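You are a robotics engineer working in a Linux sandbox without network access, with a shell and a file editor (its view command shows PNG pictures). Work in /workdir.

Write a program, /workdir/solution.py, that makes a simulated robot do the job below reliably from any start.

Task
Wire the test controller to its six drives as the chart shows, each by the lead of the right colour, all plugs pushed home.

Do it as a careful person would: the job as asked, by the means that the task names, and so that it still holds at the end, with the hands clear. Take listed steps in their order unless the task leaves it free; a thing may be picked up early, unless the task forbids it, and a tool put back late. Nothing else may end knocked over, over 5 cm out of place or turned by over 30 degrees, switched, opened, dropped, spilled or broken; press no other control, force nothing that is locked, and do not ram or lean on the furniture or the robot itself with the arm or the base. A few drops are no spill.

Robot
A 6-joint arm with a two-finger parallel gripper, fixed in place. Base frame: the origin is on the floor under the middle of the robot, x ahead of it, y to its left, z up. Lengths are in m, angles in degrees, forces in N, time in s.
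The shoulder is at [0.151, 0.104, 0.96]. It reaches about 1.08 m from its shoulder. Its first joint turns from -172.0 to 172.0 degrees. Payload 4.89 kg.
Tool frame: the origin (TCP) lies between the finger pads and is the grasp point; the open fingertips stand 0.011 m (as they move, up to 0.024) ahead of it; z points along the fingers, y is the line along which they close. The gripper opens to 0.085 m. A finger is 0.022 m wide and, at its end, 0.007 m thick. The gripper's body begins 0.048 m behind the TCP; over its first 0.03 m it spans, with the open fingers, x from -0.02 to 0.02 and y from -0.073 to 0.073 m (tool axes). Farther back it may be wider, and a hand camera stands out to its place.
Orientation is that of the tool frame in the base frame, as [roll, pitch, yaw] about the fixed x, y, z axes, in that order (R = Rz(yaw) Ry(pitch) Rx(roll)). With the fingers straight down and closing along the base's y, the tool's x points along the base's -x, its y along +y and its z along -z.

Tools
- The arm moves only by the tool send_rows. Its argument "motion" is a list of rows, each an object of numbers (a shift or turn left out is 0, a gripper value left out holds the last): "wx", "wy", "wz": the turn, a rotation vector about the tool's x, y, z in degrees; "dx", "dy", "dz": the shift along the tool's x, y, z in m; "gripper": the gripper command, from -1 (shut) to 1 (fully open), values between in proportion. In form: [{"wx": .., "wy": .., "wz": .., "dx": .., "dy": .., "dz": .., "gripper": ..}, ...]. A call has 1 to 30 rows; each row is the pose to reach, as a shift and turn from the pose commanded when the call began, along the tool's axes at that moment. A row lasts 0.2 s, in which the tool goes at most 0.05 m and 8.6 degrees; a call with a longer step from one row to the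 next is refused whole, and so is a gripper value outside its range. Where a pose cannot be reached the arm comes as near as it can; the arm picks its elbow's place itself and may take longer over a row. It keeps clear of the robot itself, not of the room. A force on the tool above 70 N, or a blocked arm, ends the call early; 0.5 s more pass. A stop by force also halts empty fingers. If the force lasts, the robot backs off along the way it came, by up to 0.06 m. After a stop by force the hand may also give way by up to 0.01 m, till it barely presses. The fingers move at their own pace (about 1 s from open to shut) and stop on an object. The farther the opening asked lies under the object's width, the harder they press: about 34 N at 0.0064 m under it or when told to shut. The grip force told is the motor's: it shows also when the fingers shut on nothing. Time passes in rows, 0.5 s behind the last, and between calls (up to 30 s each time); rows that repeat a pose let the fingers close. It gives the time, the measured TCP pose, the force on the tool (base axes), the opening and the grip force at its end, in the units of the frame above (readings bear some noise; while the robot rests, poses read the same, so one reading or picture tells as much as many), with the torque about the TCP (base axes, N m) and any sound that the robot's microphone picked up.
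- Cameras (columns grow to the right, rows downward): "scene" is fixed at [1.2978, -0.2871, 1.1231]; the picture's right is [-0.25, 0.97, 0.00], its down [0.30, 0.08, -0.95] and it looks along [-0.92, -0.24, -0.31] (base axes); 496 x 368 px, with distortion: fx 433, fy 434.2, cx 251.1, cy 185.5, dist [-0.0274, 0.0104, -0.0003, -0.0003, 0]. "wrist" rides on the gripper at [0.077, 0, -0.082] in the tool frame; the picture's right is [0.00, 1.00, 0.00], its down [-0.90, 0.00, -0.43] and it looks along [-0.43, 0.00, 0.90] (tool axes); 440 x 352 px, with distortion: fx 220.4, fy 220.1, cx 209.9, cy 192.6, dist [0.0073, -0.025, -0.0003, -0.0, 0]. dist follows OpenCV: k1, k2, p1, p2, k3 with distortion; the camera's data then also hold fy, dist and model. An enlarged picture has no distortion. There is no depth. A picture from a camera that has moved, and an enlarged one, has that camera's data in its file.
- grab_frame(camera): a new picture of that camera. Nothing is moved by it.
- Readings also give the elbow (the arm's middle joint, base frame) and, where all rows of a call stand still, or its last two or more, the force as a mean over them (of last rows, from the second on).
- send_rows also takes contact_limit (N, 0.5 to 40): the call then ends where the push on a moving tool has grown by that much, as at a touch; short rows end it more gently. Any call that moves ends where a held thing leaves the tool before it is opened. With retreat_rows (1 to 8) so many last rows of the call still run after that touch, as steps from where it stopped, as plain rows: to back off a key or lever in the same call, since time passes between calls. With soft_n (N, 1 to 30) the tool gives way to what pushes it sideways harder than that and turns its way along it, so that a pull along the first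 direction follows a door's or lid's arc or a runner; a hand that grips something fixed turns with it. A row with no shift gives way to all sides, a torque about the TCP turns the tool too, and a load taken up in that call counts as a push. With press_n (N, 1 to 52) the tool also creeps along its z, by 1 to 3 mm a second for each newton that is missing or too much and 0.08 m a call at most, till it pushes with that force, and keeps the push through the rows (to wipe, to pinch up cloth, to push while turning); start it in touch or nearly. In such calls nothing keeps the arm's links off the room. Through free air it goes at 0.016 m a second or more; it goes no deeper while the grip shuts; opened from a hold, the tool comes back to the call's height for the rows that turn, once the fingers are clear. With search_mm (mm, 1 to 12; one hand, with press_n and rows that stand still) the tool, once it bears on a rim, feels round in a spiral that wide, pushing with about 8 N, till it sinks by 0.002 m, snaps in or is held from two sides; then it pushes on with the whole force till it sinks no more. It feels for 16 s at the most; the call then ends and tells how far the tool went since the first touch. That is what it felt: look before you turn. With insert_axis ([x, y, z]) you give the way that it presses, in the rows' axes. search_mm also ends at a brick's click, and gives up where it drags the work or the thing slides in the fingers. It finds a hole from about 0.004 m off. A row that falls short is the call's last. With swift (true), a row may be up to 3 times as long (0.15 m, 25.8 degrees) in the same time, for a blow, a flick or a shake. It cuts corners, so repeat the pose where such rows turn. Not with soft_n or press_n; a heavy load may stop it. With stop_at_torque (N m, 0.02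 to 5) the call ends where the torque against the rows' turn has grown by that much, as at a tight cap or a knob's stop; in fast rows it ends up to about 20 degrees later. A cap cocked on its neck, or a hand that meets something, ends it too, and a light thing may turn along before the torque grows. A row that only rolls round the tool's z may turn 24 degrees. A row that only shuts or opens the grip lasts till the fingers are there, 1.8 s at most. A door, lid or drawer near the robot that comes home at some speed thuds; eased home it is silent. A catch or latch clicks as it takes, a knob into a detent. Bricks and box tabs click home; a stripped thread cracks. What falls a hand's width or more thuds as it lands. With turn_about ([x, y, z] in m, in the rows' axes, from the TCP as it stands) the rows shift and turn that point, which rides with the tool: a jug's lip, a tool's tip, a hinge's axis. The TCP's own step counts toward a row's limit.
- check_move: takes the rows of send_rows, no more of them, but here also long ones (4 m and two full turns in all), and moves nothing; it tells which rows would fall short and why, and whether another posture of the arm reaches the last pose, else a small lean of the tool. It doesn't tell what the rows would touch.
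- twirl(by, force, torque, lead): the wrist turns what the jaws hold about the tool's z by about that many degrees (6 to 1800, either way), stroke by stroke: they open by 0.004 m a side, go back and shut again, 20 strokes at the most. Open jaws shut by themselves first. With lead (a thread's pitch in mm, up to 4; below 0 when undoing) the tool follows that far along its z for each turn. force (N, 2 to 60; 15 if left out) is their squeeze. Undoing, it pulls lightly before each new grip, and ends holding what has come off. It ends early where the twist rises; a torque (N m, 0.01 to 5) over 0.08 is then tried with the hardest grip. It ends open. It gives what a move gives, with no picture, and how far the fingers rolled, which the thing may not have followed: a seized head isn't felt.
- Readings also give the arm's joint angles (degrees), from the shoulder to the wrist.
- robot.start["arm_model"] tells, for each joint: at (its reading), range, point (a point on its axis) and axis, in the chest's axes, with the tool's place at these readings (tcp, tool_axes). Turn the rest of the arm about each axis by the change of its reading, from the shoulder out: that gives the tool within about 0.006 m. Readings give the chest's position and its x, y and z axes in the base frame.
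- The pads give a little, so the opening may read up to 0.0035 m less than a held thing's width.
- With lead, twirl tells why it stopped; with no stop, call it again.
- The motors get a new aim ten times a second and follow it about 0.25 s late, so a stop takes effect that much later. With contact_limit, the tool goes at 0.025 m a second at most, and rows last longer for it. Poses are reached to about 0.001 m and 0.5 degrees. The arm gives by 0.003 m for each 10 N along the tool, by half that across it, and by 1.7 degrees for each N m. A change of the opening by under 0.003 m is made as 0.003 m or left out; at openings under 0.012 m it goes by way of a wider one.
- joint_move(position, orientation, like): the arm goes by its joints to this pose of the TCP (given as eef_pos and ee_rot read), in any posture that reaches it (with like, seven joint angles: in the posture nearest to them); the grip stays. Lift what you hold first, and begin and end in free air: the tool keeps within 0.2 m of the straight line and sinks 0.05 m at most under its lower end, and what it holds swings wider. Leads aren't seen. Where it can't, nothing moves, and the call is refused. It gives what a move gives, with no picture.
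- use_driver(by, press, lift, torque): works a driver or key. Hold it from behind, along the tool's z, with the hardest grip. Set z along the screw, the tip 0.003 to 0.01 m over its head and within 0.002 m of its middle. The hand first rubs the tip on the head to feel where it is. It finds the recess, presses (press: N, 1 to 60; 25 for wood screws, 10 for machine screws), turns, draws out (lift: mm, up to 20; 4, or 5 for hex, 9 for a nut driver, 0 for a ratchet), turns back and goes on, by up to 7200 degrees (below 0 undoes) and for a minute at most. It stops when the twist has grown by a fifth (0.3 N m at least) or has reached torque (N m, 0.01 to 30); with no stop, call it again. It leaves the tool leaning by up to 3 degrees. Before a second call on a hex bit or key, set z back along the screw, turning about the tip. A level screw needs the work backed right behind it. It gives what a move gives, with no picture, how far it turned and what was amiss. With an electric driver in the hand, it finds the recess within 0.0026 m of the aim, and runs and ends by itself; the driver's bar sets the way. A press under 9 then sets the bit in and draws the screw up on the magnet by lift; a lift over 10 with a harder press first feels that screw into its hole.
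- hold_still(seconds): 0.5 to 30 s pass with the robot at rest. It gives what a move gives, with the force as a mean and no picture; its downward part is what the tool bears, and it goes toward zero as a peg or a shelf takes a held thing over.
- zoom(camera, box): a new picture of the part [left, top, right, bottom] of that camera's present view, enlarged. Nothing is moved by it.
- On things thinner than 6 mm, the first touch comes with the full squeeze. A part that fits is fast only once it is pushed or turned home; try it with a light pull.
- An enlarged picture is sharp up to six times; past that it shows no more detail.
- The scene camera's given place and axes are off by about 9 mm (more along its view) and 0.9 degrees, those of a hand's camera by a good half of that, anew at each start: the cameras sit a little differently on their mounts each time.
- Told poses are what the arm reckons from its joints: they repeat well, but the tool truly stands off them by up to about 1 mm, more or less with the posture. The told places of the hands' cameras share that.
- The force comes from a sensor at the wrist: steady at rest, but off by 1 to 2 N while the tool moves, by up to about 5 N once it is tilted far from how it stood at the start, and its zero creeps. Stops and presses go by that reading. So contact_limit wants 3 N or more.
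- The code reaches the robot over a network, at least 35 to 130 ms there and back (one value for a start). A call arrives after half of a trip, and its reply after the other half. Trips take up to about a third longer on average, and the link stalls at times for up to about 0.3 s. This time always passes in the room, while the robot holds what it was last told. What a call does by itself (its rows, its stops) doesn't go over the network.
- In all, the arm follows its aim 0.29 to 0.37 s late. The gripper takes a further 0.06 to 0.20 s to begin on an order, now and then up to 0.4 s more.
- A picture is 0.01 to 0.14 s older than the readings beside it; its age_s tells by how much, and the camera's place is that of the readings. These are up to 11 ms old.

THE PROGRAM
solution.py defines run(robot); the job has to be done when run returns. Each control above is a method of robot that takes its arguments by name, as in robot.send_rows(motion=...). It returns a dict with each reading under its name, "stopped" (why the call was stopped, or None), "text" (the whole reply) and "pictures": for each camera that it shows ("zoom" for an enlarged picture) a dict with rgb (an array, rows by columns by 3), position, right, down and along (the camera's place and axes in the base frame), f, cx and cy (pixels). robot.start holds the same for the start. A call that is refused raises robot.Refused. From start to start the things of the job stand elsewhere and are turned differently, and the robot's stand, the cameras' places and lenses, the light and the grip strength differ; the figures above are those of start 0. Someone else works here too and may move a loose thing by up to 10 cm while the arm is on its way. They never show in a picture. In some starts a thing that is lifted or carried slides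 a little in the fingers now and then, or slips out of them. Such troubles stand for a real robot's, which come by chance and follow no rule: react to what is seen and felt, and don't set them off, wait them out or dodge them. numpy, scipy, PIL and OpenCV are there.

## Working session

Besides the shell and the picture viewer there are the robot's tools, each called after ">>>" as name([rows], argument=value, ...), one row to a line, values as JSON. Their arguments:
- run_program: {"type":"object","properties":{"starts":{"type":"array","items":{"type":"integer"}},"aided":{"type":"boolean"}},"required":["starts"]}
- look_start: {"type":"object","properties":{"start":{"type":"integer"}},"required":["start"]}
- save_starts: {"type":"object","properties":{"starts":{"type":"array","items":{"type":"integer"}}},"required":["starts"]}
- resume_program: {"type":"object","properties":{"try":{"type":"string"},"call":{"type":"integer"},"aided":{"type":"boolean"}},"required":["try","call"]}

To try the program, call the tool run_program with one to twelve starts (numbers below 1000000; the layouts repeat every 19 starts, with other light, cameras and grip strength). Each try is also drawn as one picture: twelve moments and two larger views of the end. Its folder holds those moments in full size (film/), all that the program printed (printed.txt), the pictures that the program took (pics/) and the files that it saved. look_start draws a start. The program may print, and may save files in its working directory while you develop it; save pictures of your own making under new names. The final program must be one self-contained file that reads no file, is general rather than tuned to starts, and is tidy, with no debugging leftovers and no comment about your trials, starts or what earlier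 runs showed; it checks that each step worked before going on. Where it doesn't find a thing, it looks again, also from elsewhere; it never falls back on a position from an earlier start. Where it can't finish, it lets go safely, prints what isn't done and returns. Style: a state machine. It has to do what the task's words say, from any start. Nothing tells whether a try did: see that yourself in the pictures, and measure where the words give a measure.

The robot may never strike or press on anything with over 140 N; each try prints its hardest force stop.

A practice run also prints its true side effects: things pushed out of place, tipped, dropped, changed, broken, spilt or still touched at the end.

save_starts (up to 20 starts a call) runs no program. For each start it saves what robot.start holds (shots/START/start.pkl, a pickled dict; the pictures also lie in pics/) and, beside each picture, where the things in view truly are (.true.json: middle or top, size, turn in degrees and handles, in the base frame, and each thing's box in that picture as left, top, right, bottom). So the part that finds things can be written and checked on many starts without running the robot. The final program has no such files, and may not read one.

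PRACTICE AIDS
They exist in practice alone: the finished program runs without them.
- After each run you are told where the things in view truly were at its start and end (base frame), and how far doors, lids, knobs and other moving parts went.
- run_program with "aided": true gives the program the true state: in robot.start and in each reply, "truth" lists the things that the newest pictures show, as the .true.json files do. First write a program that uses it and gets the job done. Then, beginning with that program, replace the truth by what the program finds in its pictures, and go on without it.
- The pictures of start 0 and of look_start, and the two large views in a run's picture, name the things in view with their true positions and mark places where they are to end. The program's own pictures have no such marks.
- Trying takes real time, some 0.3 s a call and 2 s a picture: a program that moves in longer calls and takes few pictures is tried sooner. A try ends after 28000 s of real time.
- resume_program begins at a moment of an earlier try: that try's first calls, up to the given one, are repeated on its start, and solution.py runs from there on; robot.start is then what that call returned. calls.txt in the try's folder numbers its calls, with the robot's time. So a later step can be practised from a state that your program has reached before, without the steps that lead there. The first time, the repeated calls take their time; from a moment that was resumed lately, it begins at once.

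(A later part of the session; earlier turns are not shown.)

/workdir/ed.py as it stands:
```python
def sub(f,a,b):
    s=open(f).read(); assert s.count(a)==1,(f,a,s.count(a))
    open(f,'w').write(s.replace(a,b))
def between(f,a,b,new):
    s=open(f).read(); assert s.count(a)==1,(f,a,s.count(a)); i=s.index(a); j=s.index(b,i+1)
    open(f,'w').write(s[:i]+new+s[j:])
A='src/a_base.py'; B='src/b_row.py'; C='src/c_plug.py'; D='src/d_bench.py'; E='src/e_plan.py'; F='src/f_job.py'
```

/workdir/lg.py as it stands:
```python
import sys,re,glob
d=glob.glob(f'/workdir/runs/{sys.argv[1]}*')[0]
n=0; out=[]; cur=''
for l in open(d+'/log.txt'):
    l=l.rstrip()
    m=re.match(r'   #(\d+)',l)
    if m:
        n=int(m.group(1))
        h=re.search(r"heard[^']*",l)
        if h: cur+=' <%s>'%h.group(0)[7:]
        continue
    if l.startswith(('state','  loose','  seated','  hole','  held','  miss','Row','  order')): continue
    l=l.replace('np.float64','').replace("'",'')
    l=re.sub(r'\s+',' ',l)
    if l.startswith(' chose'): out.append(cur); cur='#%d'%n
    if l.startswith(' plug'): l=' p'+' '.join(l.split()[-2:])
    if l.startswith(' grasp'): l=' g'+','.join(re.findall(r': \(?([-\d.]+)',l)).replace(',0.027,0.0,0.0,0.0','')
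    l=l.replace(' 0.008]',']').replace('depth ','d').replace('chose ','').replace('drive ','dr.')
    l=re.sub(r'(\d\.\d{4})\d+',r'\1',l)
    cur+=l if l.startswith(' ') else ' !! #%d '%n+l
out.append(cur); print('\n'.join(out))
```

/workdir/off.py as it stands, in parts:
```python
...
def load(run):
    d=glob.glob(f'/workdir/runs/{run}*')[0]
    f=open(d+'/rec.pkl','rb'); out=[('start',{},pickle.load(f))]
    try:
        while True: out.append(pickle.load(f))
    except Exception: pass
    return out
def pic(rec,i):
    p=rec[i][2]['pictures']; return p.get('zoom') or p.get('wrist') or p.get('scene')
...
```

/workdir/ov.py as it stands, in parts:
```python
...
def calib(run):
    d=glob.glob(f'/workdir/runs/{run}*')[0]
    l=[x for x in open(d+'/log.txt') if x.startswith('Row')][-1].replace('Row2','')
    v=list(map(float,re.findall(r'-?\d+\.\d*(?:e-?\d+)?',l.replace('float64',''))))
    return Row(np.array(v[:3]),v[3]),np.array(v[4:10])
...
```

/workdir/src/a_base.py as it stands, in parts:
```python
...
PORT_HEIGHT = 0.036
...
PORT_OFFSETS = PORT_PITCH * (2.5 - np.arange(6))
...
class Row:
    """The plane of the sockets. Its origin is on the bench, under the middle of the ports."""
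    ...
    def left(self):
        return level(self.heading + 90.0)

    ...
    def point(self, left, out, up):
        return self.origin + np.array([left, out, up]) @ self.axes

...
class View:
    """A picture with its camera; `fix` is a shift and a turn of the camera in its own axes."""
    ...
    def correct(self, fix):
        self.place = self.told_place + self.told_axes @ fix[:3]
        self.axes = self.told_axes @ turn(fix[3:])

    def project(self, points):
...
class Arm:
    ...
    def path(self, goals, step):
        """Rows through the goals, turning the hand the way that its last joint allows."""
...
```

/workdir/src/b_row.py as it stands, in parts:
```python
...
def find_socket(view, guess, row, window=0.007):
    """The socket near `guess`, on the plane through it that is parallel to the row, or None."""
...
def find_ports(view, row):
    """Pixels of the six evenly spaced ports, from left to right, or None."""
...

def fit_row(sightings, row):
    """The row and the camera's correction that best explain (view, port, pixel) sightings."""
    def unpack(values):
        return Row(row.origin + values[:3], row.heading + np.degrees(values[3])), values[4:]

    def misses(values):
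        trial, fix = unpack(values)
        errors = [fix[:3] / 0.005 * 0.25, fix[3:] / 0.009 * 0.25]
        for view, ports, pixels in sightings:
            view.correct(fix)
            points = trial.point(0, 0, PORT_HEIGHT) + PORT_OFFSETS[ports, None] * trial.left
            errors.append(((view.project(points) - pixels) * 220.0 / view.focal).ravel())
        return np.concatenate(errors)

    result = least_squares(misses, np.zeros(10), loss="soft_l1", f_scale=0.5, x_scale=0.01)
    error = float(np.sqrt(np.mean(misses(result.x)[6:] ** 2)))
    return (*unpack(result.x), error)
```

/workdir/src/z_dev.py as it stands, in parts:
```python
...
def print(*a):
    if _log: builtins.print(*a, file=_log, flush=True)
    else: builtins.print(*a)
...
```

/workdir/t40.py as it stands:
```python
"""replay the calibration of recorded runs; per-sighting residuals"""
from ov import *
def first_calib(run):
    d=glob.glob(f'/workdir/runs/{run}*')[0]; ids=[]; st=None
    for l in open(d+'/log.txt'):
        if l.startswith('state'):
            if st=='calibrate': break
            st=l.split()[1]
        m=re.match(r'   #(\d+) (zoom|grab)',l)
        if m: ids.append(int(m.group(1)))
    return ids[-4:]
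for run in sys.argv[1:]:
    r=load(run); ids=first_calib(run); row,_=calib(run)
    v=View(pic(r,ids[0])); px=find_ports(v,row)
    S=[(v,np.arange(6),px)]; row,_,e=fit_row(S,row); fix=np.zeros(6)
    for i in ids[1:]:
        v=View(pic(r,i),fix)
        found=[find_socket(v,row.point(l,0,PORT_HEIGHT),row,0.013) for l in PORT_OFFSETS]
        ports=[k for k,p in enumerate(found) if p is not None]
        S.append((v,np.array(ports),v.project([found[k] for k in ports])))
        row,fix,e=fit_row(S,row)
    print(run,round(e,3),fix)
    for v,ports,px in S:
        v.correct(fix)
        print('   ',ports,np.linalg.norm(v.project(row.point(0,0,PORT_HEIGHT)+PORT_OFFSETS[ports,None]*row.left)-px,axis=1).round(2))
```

```bash
cd /workdir && sed -n 260,742p src/f_job.py
```

```text
        print("Row2", self.row, self.arm.fix)  # DEV
        return self.read_wiring

    def read_wiring(self):
        """Read the chart behind the controller; its lines give each socket the colour of its lead."""
        row = self.row
        for left, pitch, distance, height, zoom in ((0, 39, 0.15, 0.42, 1.5), (-0.06, 36, 0.12, 0.44, 1.6),
                                                    (0.06, 36, 0.12, 0.44, 1.6), (0, 44, 0.22, 0.46, 1.3)):
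            self.face_row(left, 0, pitch, distance, height)
            chart = read_chart(self.arm.look(row.point(0, -0.22, 0.1), zoom))
            matches = None if chart is None else match_names(chart[1], [name for _, name in self.drives])
            print("  chart", chart and chart[0], matches)  # DEV
            if matches is not None:
                for letter, offset, colour, index in zip("ABCDEF", PORT_OFFSETS, chart[0], matches):
                    drive = row.point(row.local(self.drives[index][0])[0], 0, PORT_HEIGHT)
                    self.sockets += [Socket(f"port {letter}", row.point(offset, 0, PORT_HEIGHT), colour),
                                     Socket(f"the drive for port {letter}", drive, colour)]
                return self.survey
        raise Trouble("the chart can't be read")

    # States that watch the bench and choose

    def survey(self):
        """Look at the whole bench: where the loose plugs lie, and whether the sockets are as they were left."""
        arm, row = self.arm, self.row
        self.colour = self.spotted = self.plug = self.grasp = self.source = self.socket = self.landing = None
        self.face_row(0, 0, -7, 0.19, 0.52)
        if not self.map_bench([arm.look(row.point(left, 0.165, 0), 1.8) for left in (0.215, -0.215)], 0.6):
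            views = []
            for left in (0.215, -0.215):
                self.face_row(left, 0, -10, 0.22, 0.42)
                views.append(arm.look(row.point(left, 0.18, 0), 1.3))
            self.map_bench(views, 0.45)
        if not self.unfinished:
            self.doubtful = self.sockets
        else:
            self.doubtful = [socket for socket in self.sockets
                             if (self.overview.shows(socket.seated_plug(row)) > 0.35) != socket.filled]
        return self.check_sockets if self.doubtful else self.choose

    def check_sockets(self):
        """Look closely at sockets; a plug that stands out from the line of the others is seen to."""
        arm, row = self.arm, self.row
        changed, looked_from = False, None
        for socket in sorted(self.doubtful, key=lambda socket: socket.place @ row.left):
            home, left = socket.seated_plug(row), row.local(socket.place)[0]
            for aside, distance in ((0.045, 0.08), (-0.03, 0.12)):
                if looked_from is None or abs(left - looked_from) > 0.05 or aside < 0:
                    looked_from = left + aside
                    self.face_row(looked_from, 0, 0, distance, 0.25)
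                plug = fit_seated_plug(arm.look(home.centre, 3), self.bench, home)
                if plug is not None:
                    socket.stands_out = (home.centre - plug.centre) @ row.inward
                    break
            changed |= socket.filled != (plug is not None)
            socket.filled = plug is not None
        filled = [socket for socket in self.doubtful if socket.filled]
        lefts = np.array([row.local(socket.place)[0] for socket in filled])
        offsets = np.array([socket.stands_out for socket in filled])
        if len(filled) > 8:
            offsets -= theilslopes(offsets, lefts)[0] * lefts
            offsets -= min(np.median(offsets), 0.001)
        for socket, offset in zip(filled, offsets):
            socket.seen_home = offset < (0.0007 if len(filled) > 8 else 0.003)
        for socket, offset in zip(filled, offsets):
            if not socket.seen_home and socket.redone < (3 if offset > 0.002 else 1):
                socket.redone += 1
                print("  chose", socket.colour, "standing out at", socket.name, np.round(1000 * offsets, 1))  # DEV
                self.colour, self.source, self.socket = socket.colour, socket, socket
                self.plug = Plug(socket.colour, socket.seated_plug(row).along(-socket.stands_out), row.inward)
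                return self.inspect
        if changed:
            self.map_bench(self.overview.views, 0.6)
        return self.choose

    def choose(self):
        """Finish a begun lead if that can be done; else free a lead whose plugs can't be taken, or begin one."""
        unfinished = self.unfinished
        if not unfinished and self.doubtful is not self.sockets:
            return self.survey
        if not unfinished or self.picks >= MOST_PICKS:
            return self.finish
        self.picks += 1
        options = self.ways_to_take([colour for colour in COLOURS if not self.open_ends(colour)])
        begun = [colour for colour in options if len(self.open_ends(colour)) == 1]
        stuck = [colour for colour in unfinished
                 if colour not in options and (self.freeings[colour] < 3 or not options)]
        if begun:
            self.colour = min(begun, key=lambda colour: options[colour][0][0])
            self.plug, self.socket = options[self.colour][0][1], self.open_ends(self.colour)[0]
        elif stuck:
            self.colour = min(stuck, key=self.freeings.__getitem__)
            return self.free_lead
        else:
            self.begin_lead(options)
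        print("  chose", self.colour, self.row.local(self.plug.centre), "->", self.socket.name.replace("the drive for port ", "dr.").replace("port ", "") if self.socket else "aside", "" if self.landing is None else self.row.local(self.landing))  # DEV
        return self.inspect

    def on_bench(self):
        """The loose plugs that don't hang over the bench's rim."""
        return [plug for plug in self.loose if self.overview.at([plug.centre], self.edges)[0] > 0.003]

    def ways_to_take(self, finished):
        """For each colour, the plugs that can be taken with the cost of that, the easiest first."""
        options = {}
        for plug in self.on_bench():
            freeings, failed = self.freeings[plug.colour], self.failed_entries(plug)
            others = [other for other in self.loose if other is not plug]
            trapped = len(self.open_ends(plug.colour)) == 1 and self.overview.passes_under(plug, finished, others)
            if trapped: print("  trapped", plug.colour)  # DEV
            if trapped and freeings < 3 or plug.colour in self.caught or len(failed) >= 2 + freeings // 2:
                continue
            grasp = plan_grasp(self.arm, plug, self.overview, others, self.row, self.seated, failed)
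            if grasp is not None:
                shut_in = any(under_drape(plug, self.ends(colour), self.row) for colour in finished)
                options.setdefault(plug.colour, []).append((min(grasp.cost, 4) + 0.8 * shut_in + len(failed), plug))
        return {colour: sorted(plugs, key=lambda option: option[0]) for colour, plugs in options.items()}

    def plan_lay_out(self, colour, options):
        """The best way to begin a lead: its cost, the plug to take, its socket, and where the other plug is to lie.

        A cord that is laid out against its own curl tends to spring back into a loop.
        """
        overview, ends = self.overview, self.ends(colour)
        room = overview.room(colour, self.loose)
        landings = list(plan_landings(self.arm, ends, self.spots, overview, room, self.edges, self.row))
        ways = []
        for grasp_cost, plug in options:
            curl = overview.curl(plug)
            for cost, socket, spot in landings:
                against = max(-curl * np.sign((spot - socket.place) @ self.row.left), 0)
                ways.append((0.5 * grasp_cost + 0.3 * cost + 0.7 * against, plug, socket, spot))
        return min(ways, key=lambda way: way[0])

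    def resting_place(self, plug, as_it_lay, wanted_out):
        return plan_resting_place(plug, wanted_out, self.anchor, self.mates(plug.colour, as_it_lay),
                                  self.rested[plug.colour], self.spots, self.overview,
                                  self.overview.room(plug.colour, self.loose), self.edges, self.row)

    def begin_lead(self, options):
        """Choose the next lead, or first a plug of another one that its cord would cover.

        A lead that hangs over the bench's rim by one plug goes before all others.
        """
        row = self.row
        leads = {colour: self.ends(colour) for colour in COLOURS}
        free = {colour: [plug for cost, plug in plugs if cost < plugs[0][0] + 0.7] for colour, plugs in options.items()}
        crossings = self.overview.crossings(self.loose)
        costs = order_costs(free, leads, crossings, row)
        plans = {colour: self.plan_lay_out(colour, plugs) for colour, plugs in options.items()}
        print("  order", {c[:2]: (round(float(costs[c]), 2), round(float(options[c][0][0]), 2), round(float(plans[c][0]), 2)) for c in free}, crossings)  # DEV
        dangling = [colour for colour, plugs in free.items() if self.overview.dangles(plugs[0], self.loose, self.edges)]
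        if dangling: print("  dangling", dangling)  # DEV
        first = min(dangling or free, key=lambda colour: costs[colour] + plans[colour][0])
        for colour, plugs in free.items():
            covered = colour != first and all(under_drape(plug, leads[first], row) for plug in plugs)
            if covered and not dangling and len(self.rested[colour]) < 2:
                self.colour = colour
                self.plug = min(plugs, key=lambda plug: self.resting_place(plug, plug, SET_ASIDE_OUT)[0]
                                - 15 * row.local(plug.centre)[1])
                return
        self.colour = first
        _, self.plug, self.socket, self.landing = plans[first]
        print("  curl", round(self.overview.curl(self.plug), 2))  # DEV

    def free_lead(self):
        """A lead that is plugged in at one end is pulled and laid out anew; any other is drawn free by its cord."""
        colour = self.colour
        self.freeings[colour] += 1
        self.caught.discard(colour)
        if self.anchor is None or self.freeings[colour] % 3 == 0:
            self.plug = next((plug for plug in self.on_bench() if plug.colour == colour), None)
            print("  chose", self.colour, self.plug and self.row.local(self.plug.centre), "-> drag")  # DEV
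            return self.drag_cord
        source = next(socket for socket in self.ends(colour) if socket.filled)
        _, self.plug, self.socket, self.landing = self.plan_lay_out(colour, [(0, source.seated_plug(self.row))])
        self.source = source
        print("  chose", self.colour, "anew from", source.name, "to", self.socket.name, self.row.local(self.landing), self.overview.curl(self.plug))  # DEV
        return self.inspect

    # States that take and move a lead

    def drag_cord(self):
        """Pinch a cord where it lies free, and draw its plug out to a free place."""
        arm, row, overview = self.arm, self.row, self.overview
        mates = self.mates(self.colour, self.plug)
        for points, tails in cord_traces(overview, self.colour, self.plug, self.anchor, self.loose, row):
            plan = plan_cord_grasp(arm, self.colour, points, tails, overview, self.edges, row, self.seated,
                                   self.pinched_places)
            if plan is not None:
                break
        else:
            raise Trouble(f"the {self.colour} lead can't be taken anywhere")
        index, axes = plan
        self.pinched_places.append(points[index])
        end = points[-1] + tails[-1] * unit(points[-1] - points[-3])
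        goal = plan_drag(points[index], tails[index], end, self.anchor, mates, self.spots, overview,
                         overview.room(self.colour, self.loose), self.edges, row)
        print("  drag", row.local(points[index]), round(tails[index], 3), "end", row.local(end), "to", row.local(goal))  # DEV
        down = axes[:, 2]
        place = grasp_place(overview.slide_along_sight(points[index], CORD_RADIUS), axes, 0.02, row)
        hover = place - (0.12 if arm.reaches(place - 0.12 * down, axes) else 0.06) * down
        arm.move((hover, axes), opening=0.02)
        arm.move((place - 0.02 * down, axes), step=0.02)
        arm.feel(place + 0.004 * down, 4, step=0.002)
        arm.follow([(arm.place - 0.001 * down, axes)])
        arm.grip(0)
        print("  gap", arm.gap)  # DEV
        if not 0.0008 < arm.gap < 0.006:
            raise Trouble("the fingers don't hold the cord alone")
        goal = np.r_[goal[:2], arm.place[2] + 0.03]
        pinched = arm.place
        if arm.feel(pinched + 0.03 * UP, 5) or arm.feel(goal, 5, axes=arm.lean_to_reach(goal, axes)):
            arm.move((arm.place + 0.3 * (pinched - arm.place), arm.axes), step=0.01)
        return self.let_go

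    def inspect(self):
        """Look at the chosen plug from right above, and plan the grasp."""
        arm, row = self.arm, self.row
        plug = self.spotted = self.plug
        axes, _ = grasp_axes(arm, plug, row, self.seated)
        if axes is None:
            raise Trouble("the plug is out of reach")
        place, _ = arm.camera_pose(plug.centre - 0.195 * axes[:, 2], axes)
        for _ in range(4):
            if not arm.reaches(place, axes):
                place = place + 0.02 * axes[:, 0]
        arm.move((place, arm.lean_to_reach(place, axes)), opening=0.027)
        self.top_view = arm.look(plug.centre, 2.4)
        grid = patch(plug.centre, row.left, row.inward, 0.09, 0.09, 0.001)
        bench_map = BenchMap([self.top_view], grid, 0.001, row, self.seated, self.bench)
        nearby = [other for colour in COLOURS
                  for other in bench_map.plugs(colour, 0.5 if colour == plug.colour else 0.6)]
        alike = [other for other in nearby if other.colour == plug.colour]
        if not alike:
            raise Trouble("the plug is no longer there")
        found = min(alike, key=lambda other: np.linalg.norm(other.centre - plug.centre))
        self.plug = fit_lying_plug(self.top_view, found if self.source is None else plug)
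        if plug.colour == "white" and self.source is None:
            self.plug = right_way_round(self.top_view, self.bench, self.plug)
        if self.plug.score < 0.25:
            raise Trouble("the plug doesn't lie flat and free")
        others = [other for other in nearby if other is not found]
        self.grasp = plan_grasp(arm, self.plug, bench_map, others, row, self.seated, self.failed_entries(plug))
        print("  plug", row.local(self.plug.centre), self.plug.axis, round(self.plug.score, 2), round(found.score, 2))  # DEV
        if self.grasp is None:
            raise Trouble("there is no way to take the plug")
        print("  grasp", {k: np.round(v, 3) for k, v in vars(self.grasp).items() if k != "axes"}, self.grasp.axes[:, 2])  # DEV
        return self.take_plug

    def take_plug(self):
        arm, row, grasp = self.arm, self.row, self.grasp
        axes, down = grasp.axes, grasp.axes[:, 2]
        hover = grasp_place(self.plug.along(np.clip(grasp.entry, -0.03, 0.01)), axes, grasp.opening, row) - 0.05 * down
        above = hover - 0.035 * down if arm.reaches(hover - 0.035 * down, axes) else hover
        arm.move((above, axes), (hover, axes), opening=grasp.opening)
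        view = arm.look(self.plug.along(0.005), 3)
        plug = refit_plug(self.top_view, view, self.plug, axes)
        check = fit_plug([view], plug, axes, np.full(6, 0.001), (0.001, 0.0006))
        print("  plug", row.local(plug.centre), plug.axis, round(plug.score, 2), round(check.score, 2))  # DEV
        if check.score < 0.3:
            raise Trouble("the plug has moved")
        self.plug = plug
        entry, hold = (grasp_place(plug.along(along) - self.pad_middle * axes[:, 1], axes, grasp.opening, row)
                       for along in (grasp.entry, grasp.hold))
        arm.move((entry - 0.02 * down, axes), step=0.015)
        if abs(grasp.entry - grasp.hold) > 0.001 and not arm.feel(entry - 0.004 * down, 5, axes=axes):
            arm.feel(hold - 0.004 * down, 6, axes=axes)
        if arm.feel(hold + 0.001 * down, 4, step=0.0025, axes=axes):
            print("  touch", round((arm.place - hold) @ down, 4))  # DEV
            if np.linalg.norm(hold - arm.place) > 0.005:
                raise Trouble("the fingers land on something")
            arm.follow([(arm.place - 0.001 * down, axes)])
        arm.grip(0)
        if not self.grips_plug():
            raise Trouble("the fingers don't hold the plug alone")
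        sits_well = self.note_hold(plug)
        self.pushes = 0
        if self.source is not None:
            return self.push_again if self.landing is None and self.source.redone == 1 else self.unplug
        behind = arm.place - grasp.back_out * level(heading_of(plug.axis)) + 0.004 * UP
        if grasp.back_out and not self.draw_through((behind, axes)):
            return self.put_back
        if not sits_well:
            self.failures.append((self.spotted.centre, grasp.entry))
            self.rested[self.colour].append(plug.centre)
        if self.socket is None or not sits_well:
            return self.set_aside
        return self.carry if self.landing is None else self.lay_out

    def set_aside(self):
        """Lay the held plug down: well out from the row if it is in the way or its lead is anchored, else nearby."""
        row, plug = self.row, self.held_plug()
        wanted_out = SET_ASIDE_OUT if self.socket is None or self.anchor is not None else row.local(plug.centre)[1]
        _, spot = self.resting_place(plug, self.plug, wanted_out)
        self.rested[self.colour].append(spot)
        print("  aside", row.local(spot))  # DEV
        height = max(row.local(plug.centre)[2], 0.03)
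        self.draw_through(self.raised(height), self.pose_for_plug(spot + (height - PLUG_RADIUS) * UP))
        self.set_down()
        return self.let_go

    def set_down(self):
        height = self.row.local(self.held_plug().centre)[2] - PLUG_RADIUS
        if height > 0.015 and self.arm.feel(self.arm.place - (height - 0.012) * UP, 4):
            return
        self.arm.feel(self.raised(PLUG_RADIUS + 0.002)[0], 4, step=0.002)

    def lay_out(self):
        """Lift the lead clear of the others, and lay it down so that its other plug lands on a free spot."""
        row = self.row
        above = self.socket.place - (PLUG_TIP + STANDOFF + 0.015) * row.inward + (CARRY_HEIGHT - PORT_HEIGHT) * UP
        start = self.landing + 0.03 * unit((self.landing - above) * [1, 1, 0]) + HANG_BACK * row.inward
        left = row.local(self.held_plug().centre)[0]
        lifted = row.point(left, 0.12 if self.source is None else 0.22, HANG_HEIGHT + 0.06)
        if not self.draw_through(self.raised(0.1), self.pose_for_plug(lifted)):
            return self.put_back
        self.carry_through(self.pose_for_plug(np.r_[start[:2], lifted[2]]), step=0.03)
        drop = HANG_HEIGHT - CARRY_HEIGHT
        arc = [np.r_[(start + np.sin(angle) * (above - start))[:2], above[2] + np.cos(angle) * drop]
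               for angle in np.radians(np.arange(0, 91, 15))]
        self.carry_through(*map(self.pose_for_plug, arc), step=0.025)
        return self.lower

    def carry(self):
        """Bring a lead's second plug over its socket, never farther from the first than it lay."""
        row = self.row
        away = (self.held_plug().along(PLUG_REAR) - self.anchor) * [1, 1, 0]
        place, axes = self.raised(CARRY_HEIGHT)
        place = place - unit(away) * np.clip(np.linalg.norm(away) - 0.27, 0, 0.04)
        above = self.socket.place - (PLUG_TIP + STANDOFF + 0.04) * row.inward + (CARRY_HEIGHT - PORT_HEIGHT) * UP
        return self.lower if self.draw_through((place, axes), self.pose_for_plug(above)) else self.put_back

    def put_back(self):
        """The cord has caught: take the plug back the way it came. The lead is then to be drawn free."""
        print("  caught")  # DEV
        self.caught.add(self.colour)
        self.carry_through(*((place + 0.002 * UP, axes) for place, axes in reversed(self.trail)), step=0.02)
        return self.let_go

    def lower(self):
        ready = self.socket.place - (PLUG_TIP + STANDOFF) * self.row.inward
        above = self.pose_for_plug(ready + (CARRY_HEIGHT - PORT_HEIGHT) * UP)
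        self.carry_through(above, step=0.015)
        place, axes = self.pose_for_plug(ready, 0.035)
        if self.arm.feel(place, 4.5, step=0.01, axes=axes):
            self.carry_through(above, step=0.015)
            raise Trouble("the plug meets something on its way down")
        if not self.grips_plug():
            raise Trouble("the plug has slipped")
        return self.line_up

    # States that plug in

    def line_up(self):
        """Measure the plug in the fingers and the socket in one picture, and bring the two in line."""
        row, socket = self.row, self.socket
        for _ in range(4):
            view = self.measure_held()
            at_home = self.rolled_pose(socket.seated_plug(row).centre, 0)
            if view is None or hand_clearance(*at_home, self.arm.gap, row, []) < 0.0015:
                raise Trouble("the plug sits badly in the fingers")
            hole = find_socket(view, socket.place, row, 0.004)
            print("  hole", None if hole is None else row.axes @ (hole - socket.place))  # DEV
            self.hole = socket.place + (0 if hole is None else (hole - socket.place) @ row.left) * row.left
            plug = self.held_plug()
            miss = np.linalg.norm(self.hole - STANDOFF * row.inward - plug.along(PLUG_TIP))
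            if miss < 0.003 and plug.axis @ row.inward > np.cos(np.radians(4)):
                return self.enter
            self.carry_through(self.pose_for_plug(self.hole - (PLUG_TIP + STANDOFF) * row.inward, 0.035), step=0.01)
        raise Trouble("the plug can't be lined up")

    def enter(self):
        """Slide the pin into the socket; if it meets the rim, feel round for the hole."""
        arm, row = self.arm, self.row
        place, axes = self.pose_for_plug(self.hole + self.aim_offset - (PLUG_TIP + 0.004) * row.inward, 0.02)
        self.carry_through((place, axes), step=0.007)
        print("  miss", row.axes @ (self.hole - self.held_plug().along(PLUG_TIP)))  # DEV
        arm.sounds.clear()
        arm.feel(place + (PIN_LENGTH + 0.014) * row.inward, 12, step=0.002, axes=axes)
        print("  depth", round(self.depth(), 4))  # DEV
        if self.depth() < 0.004 and self.grips_plug():
            arm.rows([{}] * 3, press_n=20, search_mm=4, insert_axis=list(map(float, row.inward @ arm.axes)))
            print("  searched, depth", round(self.depth(), 4))  # DEV
        return self.push_home if self.depth() > 0.004 or arm.heard("snap") else self.back_out

    def push_home(self):
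        arm, row = self.arm, self.row
        for limit in (18, 28):
            if not self.grips_plug():
                raise Trouble("the plug has slipped")
            arm.feel(arm.place + 0.02 * row.inward, limit, step=0.002)
            print("  depth", round(self.depth(), 4))  # DEV
            if arm.heard("snap"):
                break
        else:
            return self.back_out
        off_line = (self.held_plug().centre - self.hole) @ np.array([row.left, UP]).T
        self.aim_offset += 0.3 * (np.clip(off_line, -0.0015, 0.0015) @ np.array([row.left, UP]) - self.aim_offset)
        self.socket.filled = True
        return self.let_go

    def push_again(self):
        self.arm.feel(self.arm.place + 0.02 * self.row.inward, 20, step=0.002)
        return self.let_go

    def unplug(self):
        self.source.filled = False
        self.draw_back()
        return self.line_up if self.landing is None else self.lay_out

    def back_out(self):
        """Draw a plug that isn't home out of its socket, to line it up anew."""
        self.draw_back()
        self.pushes += 1
        if self.pushes >= 3:
            raise Trouble("the plug doesn't go home")
        print("  backed out")  # DEV
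        return self.line_up

    # States that let go

    def let_go(self):
        """Open the hand and lift it; if a cord has hooked on a finger, give way to it and open wider."""
        arm = self.arm
        arm.grip(max(0.026, arm.gap + 0.005))
        self.held, self.putting_down = None, False
        for _ in range(4):
            start = arm.place
            rise = min(self.row.origin[2] + 0.13 - start[2], 0.07)
            place = start - rise * arm.axes[:, 2]
            if rise < 0.005 or not arm.feel(place, 6, step=0.01, axes=arm.lean_to_reach(place, arm.axes)):
                break
            print("  hooked", arm.force)  # DEV
            pull = np.clip(arm.force[:2], -4, 4) / 4
            arm.feel(np.r_[start[:2] + 0.015 * pull, (start[2] + arm.place[2]) / 2], 10, step=0.01)
            arm.grip(0.042)
        return self.survey

    def recover(self):
        """Get back to an empty hand over the bench; a plug that is still held is laid down first."""
        arm, row = self.arm, self.row
        if not self.sockets:
            return self.find_controller if self.starts < 3 else self.finish
        if self.held is None or not self.grips_plug():
            if self.held is None and self.spotted is not None:
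                self.failures.append((self.spotted.centre, 0.0 if self.grasp is None else self.grasp.entry))
                self.spotted = None
            return self.let_go
        if self.putting_down:
            self.set_down()
            return self.let_go
        self.putting_down = True
        left, _, height = row.local(self.held_plug().centre)
        if height > 0.15:
            self.carry_through(self.pose_for_plug(row.point(left - np.copysign(0.2, left), 0.12, 0.08)), step=0.02)
        elif self.depth() > -0.03 and abs(height - PORT_HEIGHT) < 0.015:
            self.carry_through((arm.place - (self.depth() + 0.035) * row.inward, arm.axes), step=0.008)
        return self.set_aside

    def finish(self):
        """Leave the hand open and clear of the work, and tell what isn't done."""
        arm = self.arm
        try:
            arm.grip(max(0.026, arm.gap))
            if self.row is not None and self.row.local(arm.place)[2] < 0.25:
                place = np.r_[arm.place[:2], self.row.origin[2] + 0.25]
                arm.move((place, arm.lean_to_reach(place, arm.axes)))
        except (Trouble, self.robot.Refused) as trouble:
            print(f"finish: {trouble}")
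        if not self.sockets:
            print("Not done: the controller, its drives or the chart couldn't be made out.")
        for socket in self.sockets:
            if not socket.filled:
                print(f"Not done: the {socket.colour} lead isn't plugged into {socket.name}.")
            elif not socket.seen_home:
                print(f"Not sure: the {socket.colour} plug in {socket.name} wasn't seen to be home.")
        print("filled", sum(s.filled for s in self.sockets), "home", sum(s.seen_home for s in self.sockets), "picks", self.picks, "troubles", self.troubles, "t", arm.reply["t"])  # DEV


def run(robot):
    job = Job(robot)
    job.run(job.find_controller)
```

```bash
cd /workdir && cat > e60.py <<'EOF'
from ed import *
s=open(B).read()
i=s.index('def fit_row(')
s=s[:i]+'''def fit_row(sightings, row):
    """The row and the camera's correction that best explain (view, port, pixel) sightings, and the error left.

    A finger may hide a port and be taken for it, so a few sightings that don't fit are left out.
    """
    def unpack(values):
        return Row(row.origin + values[:3], row.heading + np.degrees(values[3])), values[4:]

    def offsets(values):
        trial, fix = unpack(values)
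        errors = []
        for view, ports, pixels in sightings:
            view.correct(fix)
            points = trial.point(0, 0, PORT_HEIGHT) + PORT_OFFSETS[ports, None] * trial.left
            errors.append((view.project(points) - pixels) * 220.0 / view.focal)
        return np.vstack(errors)

    def misses(values, used):
        return np.r_[values[4:7] / 0.02, values[7:] / 0.036, offsets(values)[used].ravel()]

    values, used = np.zeros(10), slice(None)
    for _ in range(3):
        values = least_squares(misses, values, loss="soft_l1", f_scale=0.5, x_scale=0.01, args=(used,)).x
        sizes = np.linalg.norm(offsets(values), axis=1)
        used = sizes <= max(0.6, np.percentile(sizes, 85))
    return (*unpack(values), float(np.sqrt(np.mean(offsets(values)[used] ** 2))))
'''
open(B,'w').write(s)
EOF
python3 e60.py && python3 t40.py 026_start1032 020_start501 026_start1031 && cat > t41.py <<'EOF'
from ov import *
exec(open('t40.py').read().split('for run in')[0].split('from ov import *')[1])
for d in sorted(glob.glob('runs/02[2456]_*')):
    run=os.path.basename(d)
    try:
        r=load(run); ids=first_calib(run); row,fix0=calib(run)
        v=View(pic(r,ids[0])); px=find_ports(v,row)
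        S=[(v,np.arange(6),px)]; row,_,e0=fit_row(S,row); fix=np.zeros(6)
        for i in ids[1:]:
            v=View(pic(r,i),fix)
            found=[find_socket(v,row.point(l,0,PORT_HEIGHT),row,0.013) for l in PORT_OFFSETS]
            ports=[k for k,p in enumerate(found) if p is not None]
            S.append((v,np.array(ports),v.project([found[k] for k in ports])))
            row,fix,e=fit_row(S,row)
        print(run,round(e0,2),round(e,2),row.origin,round(row.heading,2),np.round(1000*(fix-fix0),1),[len(s[1]) for s in S])
    except Exception as ex: print(run,'ERR',ex)
EOF
python3 t41.py
```

```text
026_start1032 0.119 [ 0.0087 -0.0002  0.0117 -0.0025  0.0071 -0.0006]
    [0 1 2 3 4 5] [0.21 0.14 0.31 0.19 0.05 0.19]
    [0 1 2 3 4 5] [0.22 0.2  0.13 0.13 0.02 0.19]
    [0 1 2 3 4 5] [0.98 0.33 0.06 0.12 0.12 0.14]
    [0 1 2 3 4 5] [ 0.07  0.11  0.16  0.14  0.05 12.49]
020_start501 0.096 [-0.0053 -0.0023  0.0022 -0.0008  0.0137  0.0059]
    [0 1 2 3 4 5] [0.04 0.15 0.1  0.2  0.15 0.06]
    [0 1 2 3 4 5] [0.12 0.11 0.04 0.12 0.07 0.15]
    [0 1 2 3 4 5] [0.16 0.03 0.04 0.1  0.08 0.06]
    [0 1 2 3 4 5] [0.34 0.24 0.13 0.07 0.07 0.18]
026_start1031 0.086 [ 0.0025  0.0041  0.0033  0.0035 -0.0003 -0.0051]
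    [0 1 2 3 4 5] [0.14 0.11 0.18 0.19 0.11 0.09]
    [0 1 2 3 4 5] [0.05 0.02 0.01 0.07 0.04 0.18]
    [0 1 2 3 4 5] [0.07 0.08 0.04 0.06 0.12 0.14]
    [0 1 2 3 4] [1.31 0.19 0.15 0.11 0.21]
022_start703 0.06 0.16 [ 0.4831 -0.6202  0.7404] -90.02 [ 0.1 -0.1  0.  -0.3 -0.5  0.5] [6, 6, 6, 6]
022_start705 0.05 0.14 [ 0.4798 -0.669   0.7397] -89.66 [ 0.1 -0.   0.   0.1 -0.2  0.1] [6, 6, 6, 6]
022_start706 0.06 0.09 [ 0.4308 -0.6194  0.7399] -89.87 [ 0.4 -0.4  0.  -1.  -1.6  0.9] [6, 6, 6, 6]
022_start710 0.09 0.12 [0.5184 0.5293 0.7401] 0.2 [-0.1 -0.   0.  -0.1  0.4  0. ] [6, 6, 6, 6]
022_start711 0.08 0.09 [ 0.5304 -0.5699  0.7402] -90.12 [ 0.1  0.2 -0.   0.7 -0.6  0. ] [6, 6, 6, 6]
022_start712 0.09 0.08 [ 0.4311 -0.5693  0.7394] -89.83 [-0.  -0.1 -0.  -0.4  0.2 -0.2] [6, 6, 6, 6]
022_start714 0.08 0.14 [ 0.3297 -0.6214  0.7408] -90.01 [-0.1  0.1  0.1  0.3  0.3 -0. ] [6, 6, 6, 6]
022_start716 0.09 0.15 [ 0.4795 -0.6197  0.7389] -89.85 [-0.2 -0.1 -0.1 -0.5  0.6 -0.1] [6, 6, 6, 6]
022_start717 0.08 0.07 [ 0.4797 -0.6188  0.74  ] -89.91 [ 0.1  0.6 -0.2  0.7 -0.3 -0.6] [6, 6, 6, 5]
022_start718 0.09 0.08 [ 0.4795 -0.5693  0.7404] -90.05 [-0.  -0.   0.  -0.1 -0.1  0.2] [6, 6, 6, 6]
022_start720 0.08 0.11 [ 0.3814 -0.5681  0.7398] -89.89 [-0.3  0.7 -0.2  0.9  1.6 -1.4] [6, 6, 6, 5]
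022_start721 0.08 0.09 [ 0.4316 -0.67    0.7402] -89.75 [ 0.  -0.  -0.  -0.1 -0.2 -0.2] [6, 6, 6, 6]
024_start798 0.0 0.07 [ 0.4808 -0.6201  0.7404] -90.15 [ 0.   0.1  0.   0.5 -0.1  0.1] [6, 6, 6, 5]
024_start801 0.08 0.1 [ 0.4294 -0.6189  0.7405] -90.01 [-0.3  0.5 -0.1  0.2  1.3 -1.3] [6, 6, 6, 6]
024_start802 0.06 0.11 [ 0.3799 -0.5692  0.7403] -90.02 [-0.1  0.1  0.1 -0.1  0.2  0.2] [6, 6, 6, 5]
024_start804 0.11 0.13 [ 0.3299 -0.5696  0.7401] -89.88 [-0.1 -0.1 -0.  -0.4  0.2 -0.2] [6, 6, 6, 6]
024_start807 0.06 0.07 [ 0.4305 -0.5692  0.7401] -89.88 [ 0.1 -0.3 -0.  -0.7 -0.3  0.6] [6, 6, 6, 6]
024_start808 0.08 0.06 [ 0.3301 -0.6695  0.7401] -89.97 [ 0.1  0.1  0.   0.3 -0.1 -0.2] [6, 6, 6, 6]
024_start809 0.06 0.09 [ 0.3305 -0.6198  0.7395] -90.15 [ 0.2  0.5 -0.1  0.7 -0.6  0.6] [6, 6, 6, 6]
024_start810 0.06 0.1 [ 0.43   -0.5686  0.7397] -90.17 [ 0.4 -0.1 -0.  -0.4 -1.9  0.6] [6, 6, 6, 6]
024_start814 0.08 0.11 [ 0.3807 -0.6689  0.7391] -89.6 [-0.2  0.6 -0.1  0.7  0.8 -0. ] [6, 6, 6, 5]
024_start815 0.07 0.14 [ 0.3797 -0.5692  0.739 ] -89.77 [ 0.2 -0.1 -0.1 -0.2 -0.7  0.1] [6, 6, 6, 6]
024_start828 0.1 0.07 [ 0.3298 -0.6202  0.7407] -89.97 [-0.  -0.1 -0.  -0.3  0.3 -0.1] [6, 6, 6, 6]
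024_start834 0.08 0.08 [ 0.379  -0.5694  0.7396] -90.14 [ 0.1 -0.2  0.1 -0.3 -0.1 -0.5] [6, 6, 6, 6]
025_start913 0.09 0.1 [ 0.3798 -0.6688  0.7399] -89.84 [ 0.2 -0.1 -0.  -0.4 -0.8  0.5] [6, 6, 6, 6]
025_start914 0.05 0.09 [ 0.4804 -0.6705  0.7407] -90.0 [ 0.1 -0.1  0.  -0.2 -0.5  0.1] [6, 6, 6, 6]
025_start915 0.11 0.11 [ 0.4313 -0.6194  0.7397] -90.05 [-0.2 -0.  -0.   0.2  0.5 -0.1] [6, 6, 6, 6]
025_start917 0.09 0.11 [0.519  0.4801 0.7395] 0.13 [ 0.1 -0.   0.  -0.1 -0.2 -0.2] [6, 6, 6, 6]
025_start919 0.04 0.11 [0.5198 0.5293 0.74  ] -0.07 [ 0.1 -0.   0.  -0.  -0.5  0.3] [6, 6, 6, 6]
025_start920 0.05 0.08 [ 0.5304 -0.5697  0.741 ] -90.04 [ 0.1 -0.1  0.  -0.4 -0.4  0.1] [6, 6, 6, 6]
025_start923 0.06 0.1 [ 0.3315 -0.6203  0.7398] -89.99 [-0.3  0.  -0.   0.4  1.5 -0.6] [6, 6, 6, 5]
025_start924 0.07 0.11 [ 0.4292 -0.5692  0.7394] -89.93 [ 0.1  0.   0.   0.1 -0.3  0.2] [6, 6, 6, 5]
025_start925 0.06 0.08 [ 0.4793 -0.6194  0.7396] -90.07 [ 0.3 -0.1  0.  -0.4 -1.1  0.1] [6, 6, 6, 6]
025_start927 0.09 0.1 [ 0.4805 -0.57    0.7408] -90.46 [-0.1 -0.1  0.  -0.3  0.5 -0.1] [6, 6, 6, 6]
025_start929 0.1 0.13 [ 0.3807 -0.5696  0.7403] -90.12 [ 0.  -0.1 -0.  -0.3 -0.2  0.4] [6, 6, 6, 6]
025_start930 0.07 0.13 [ 0.4299 -0.6704  0.7407] -89.9 [ 0.1 -0.1 -0.1 -0.5 -0.1  0.2] [6, 6, 6, 6]
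026_start1029 0.09 0.07 [ 0.4298 -0.6193  0.7405] -89.97 [-0.1 -0.1  0.  -0.6  0.5  0.4] [6, 6, 6, 5]
026_start1031 0.07 0.09 [0.5193 0.4801 0.74  ] 0.16 [-0.5  0.7 -0.2  1.5  1.7 -0.2] [6, 6, 6, 5]
026_start1032 0.08 0.12 [ 0.3284 -0.5704  0.7413] -90.07 [-1.4  0.6 -0.3  2.4  4.3 -2.1] [6, 6, 6, 6]
026_start1034 0.09 0.14 [ 0.5287 -0.5691  0.7401] -90.08 [-0.2  0.   0.   0.1  0.5  0.1] [6, 6, 6, 5]
026_start1036 0.09 0.12 [ 0.3302 -0.6696  0.7402] -90.26 [-0.  -0.  -0.  -0.3  0.3 -0.2] [6, 6, 6, 6]
026_start1037 0.09 0.09 [ 0.3297 -0.6194  0.7408] -90.01 [ 0.  -0.  -0.  -0.  -0.2  0.2] [6, 6, 6, 6]
026_start1038 0.0 0.07 [ 0.4303 -0.5703  0.7398] -89.77 [ 0.2  0.2 -0.2  0.7 -1.   1.1] [6, 6, 6, 6]
026_start1040 0.09 0.16 [ 0.4799 -0.6189  0.7394] -89.65 [-0.  -0.  -0.  -0.2  0.2 -0.2] [6, 6, 6, 5]
026_start1041 0.1 0.12 [ 0.4795 -0.5691  0.7403] -90.0 [-0.2 -0.2  0.1 -0.2  1.  -1. ] [6, 6, 6, 6]
026_start1042 0.11 0.09 [ 0.3797 -0.6689  0.7395] -90.03 [ 0.3 -0.  -0.  -0.2 -0.8  0.2] [6, 6, 6, 6]
026_start1043 0.09 0.06 [ 0.3797 -0.5695  0.7402] -89.99 [ 0.  -0.  -0.  -0.3 -0.3  0.1] [6, 6, 6, 5]
026_start1044 0.06 0.09 [ 0.4311 -0.6701  0.7397] -89.93 [-0.  -0.1 -0.  -0.   0.  -0. ] [6, 6, 6, 5]
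```

```bash
cd /workdir && python3 lg.py 026_start1029 | cut -c1-200 | head -70
```

```text
 drives [0.3707, 0.2854, 0.2004] drives [-0.1996, -0.2848, -0.37] chart [red, orange, green, purple, yellow, white] [0 3 1 4 2 5]
#19 orange [-0.327 0.058] -> aside p0.92 1.0 g0.0 p0.89 0.94 aside [-0.3201 0.2098 0.008 ]
#35 green [-0.165 0.085] -> aside p0.85 0.99 g0.0 p0.9 0.97 aside [-0.1601 0.2099 0.008 ] curl 1.0
#51 white [-0.074 0.106] -> dr.F [-0.0801 0.14 0.008 ] p0.82 0.98 g0.0 p0.9 0.97 d0.0086 <snap> d0.0126
#73 white [-0.196 0.114] -> F p0.82 0.96 g0.008 p0.87 0.97 d0.0081 <snap> d0.0124 curl -1.0
#93 yellow [0.079 0.097] -> dr.E [-0.0701 0.22 0.008 ] p0.88 1.0 g0.0 p0.92 0.98 slid [-0.6 0.1 0.5] -3 d0.0087 <snap> d0.0133
#115 yellow [0.019 0.285] -> E p0.94 1.0 g0.0 p0.94 0.95 d0.0097 <snap> d0.0139 curl 1.0
#135 purple [0.287 0.145] -> dr.D [-0.0101 0.2 0.008 ] p0.9 0.96 g0.0 p0.93 0.98 d0.0085 <snap> d0.0127
#157 purple [-0.093 0.195] -> D p0.91 1.0 g1.615,0.027,0.02,0.0,0.0 p0.88 0.91 !! #171 line_up: the plug sits badly in the fingers aside [-0.0301 0.2 0.008 ] <thud>
#180 purple [-0.055 0.152] -> D p0.83 0.97 g0.0 p0.87 0.94 d0.0084 <snap> d0.0118 curl -1.0
#200 orange [-0.295 0.278] -> B [-0.2101 0.1899 0.008 ] p0.42 0.68 g0.02 p0.34 0.3 !! #208 take_plug: the fingers dont hold the plug alone curl -0.62
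#214 red [0.168 0.153] -> dr.A [0.0799 0.19 0.008 ] p0.26 0.64 g0.022 p0.33 0.39 !! #221 take_plug: the fingers dont hold the plug alone curl 1.0
#226 red [0.179 0.161] -> A [0.2799 0.2102 0.008 ] p0.34 0.67 g0.514,0.027,0.008,0.0,0.0 p0.35 0.3 !! #235 take_plug: the fingers dont hold the plug alone curl 1.0
#240 red [0.179 0.16] -> A [0.2799 0.2102 0.008 ] p0.3 0.65 g0.888,0.027,0.024,0.0,0.0 p0.37 0.43 !! #249 take_plug: the fingers dont hold the plug alone
#254 red [0.126 0.125] -> aside p0.89 0.8 g2.537,0.022,0.032,0.0,0.0 p0.88 0.86 aside [0.1599 0.2001 0.008 ] hooked [-2.2 -6.7 -1.6] curl -1.0
#275 red [0.113 0.159] -> dr.A [0.0999 0.2101 0.008 ] p0.89 0.99 g0.389,0.022,0.0,0.0,0.0 p0.92 0.96 d0.0096 <snap> d0.0137
#297 red [0.158 0.202] -> A p0.87 1.0 g0.0 p0.9 0.92 d0.0096 <snap> d0.0137 curl -1.0
#317 green [-0.116 0.211] -> dr.C [-0.0001 0.19 0.008 ] p0.88 0.98 g0.0 p0.92 0.98 d0.0085 <snap> d0.0125
#339 green [0.052 0.182] -> C p0.9 1.0 g0.0 p0.9 0.92 d0.0095 <snap> d0.0132 curl 1.0
#359 orange [-0.306 0.22] -> dr.B [0.0699 0.21 0.008 ] p0.85 0.86 g1.824,0.022,0.02,0.0,0.0 p0.9 0.89 unclear hold 0.29 True aside [-0.2701 0.2198 0.008 ] curl -1.0
#377 orange [-0.334 0.246] -> B [-0.2001 0.2099 0.008 ] p0.86 1.0 g0.1 p0.93 0.97 d0.0091 <snap> d0.0134
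#399 orange [-0.132 0.188] -> dr.B p0.88 0.99 g0.0 p0.93 0.96 d0.0093 <snap> d0.0133
#437 yellow standing out at port E [-0.2 0.2 -0.1 0.2 -0.1 -0.1 0.5 -0.1 1.3 1. 0.1 -0.1] p0.71 0.98 g0.0 p0.78 0.81
#469 yellow standing out at the dr.for port E [-0.1 0.1 -0.2 0.2 -0. -0. 0.6 -0. 0.2 1. 0. -0. ] p0.78 0.99 g0.0 p0.75 0.78 !! #503 filled 12 home 12 picks 21 troubles 5 t 947.9
```

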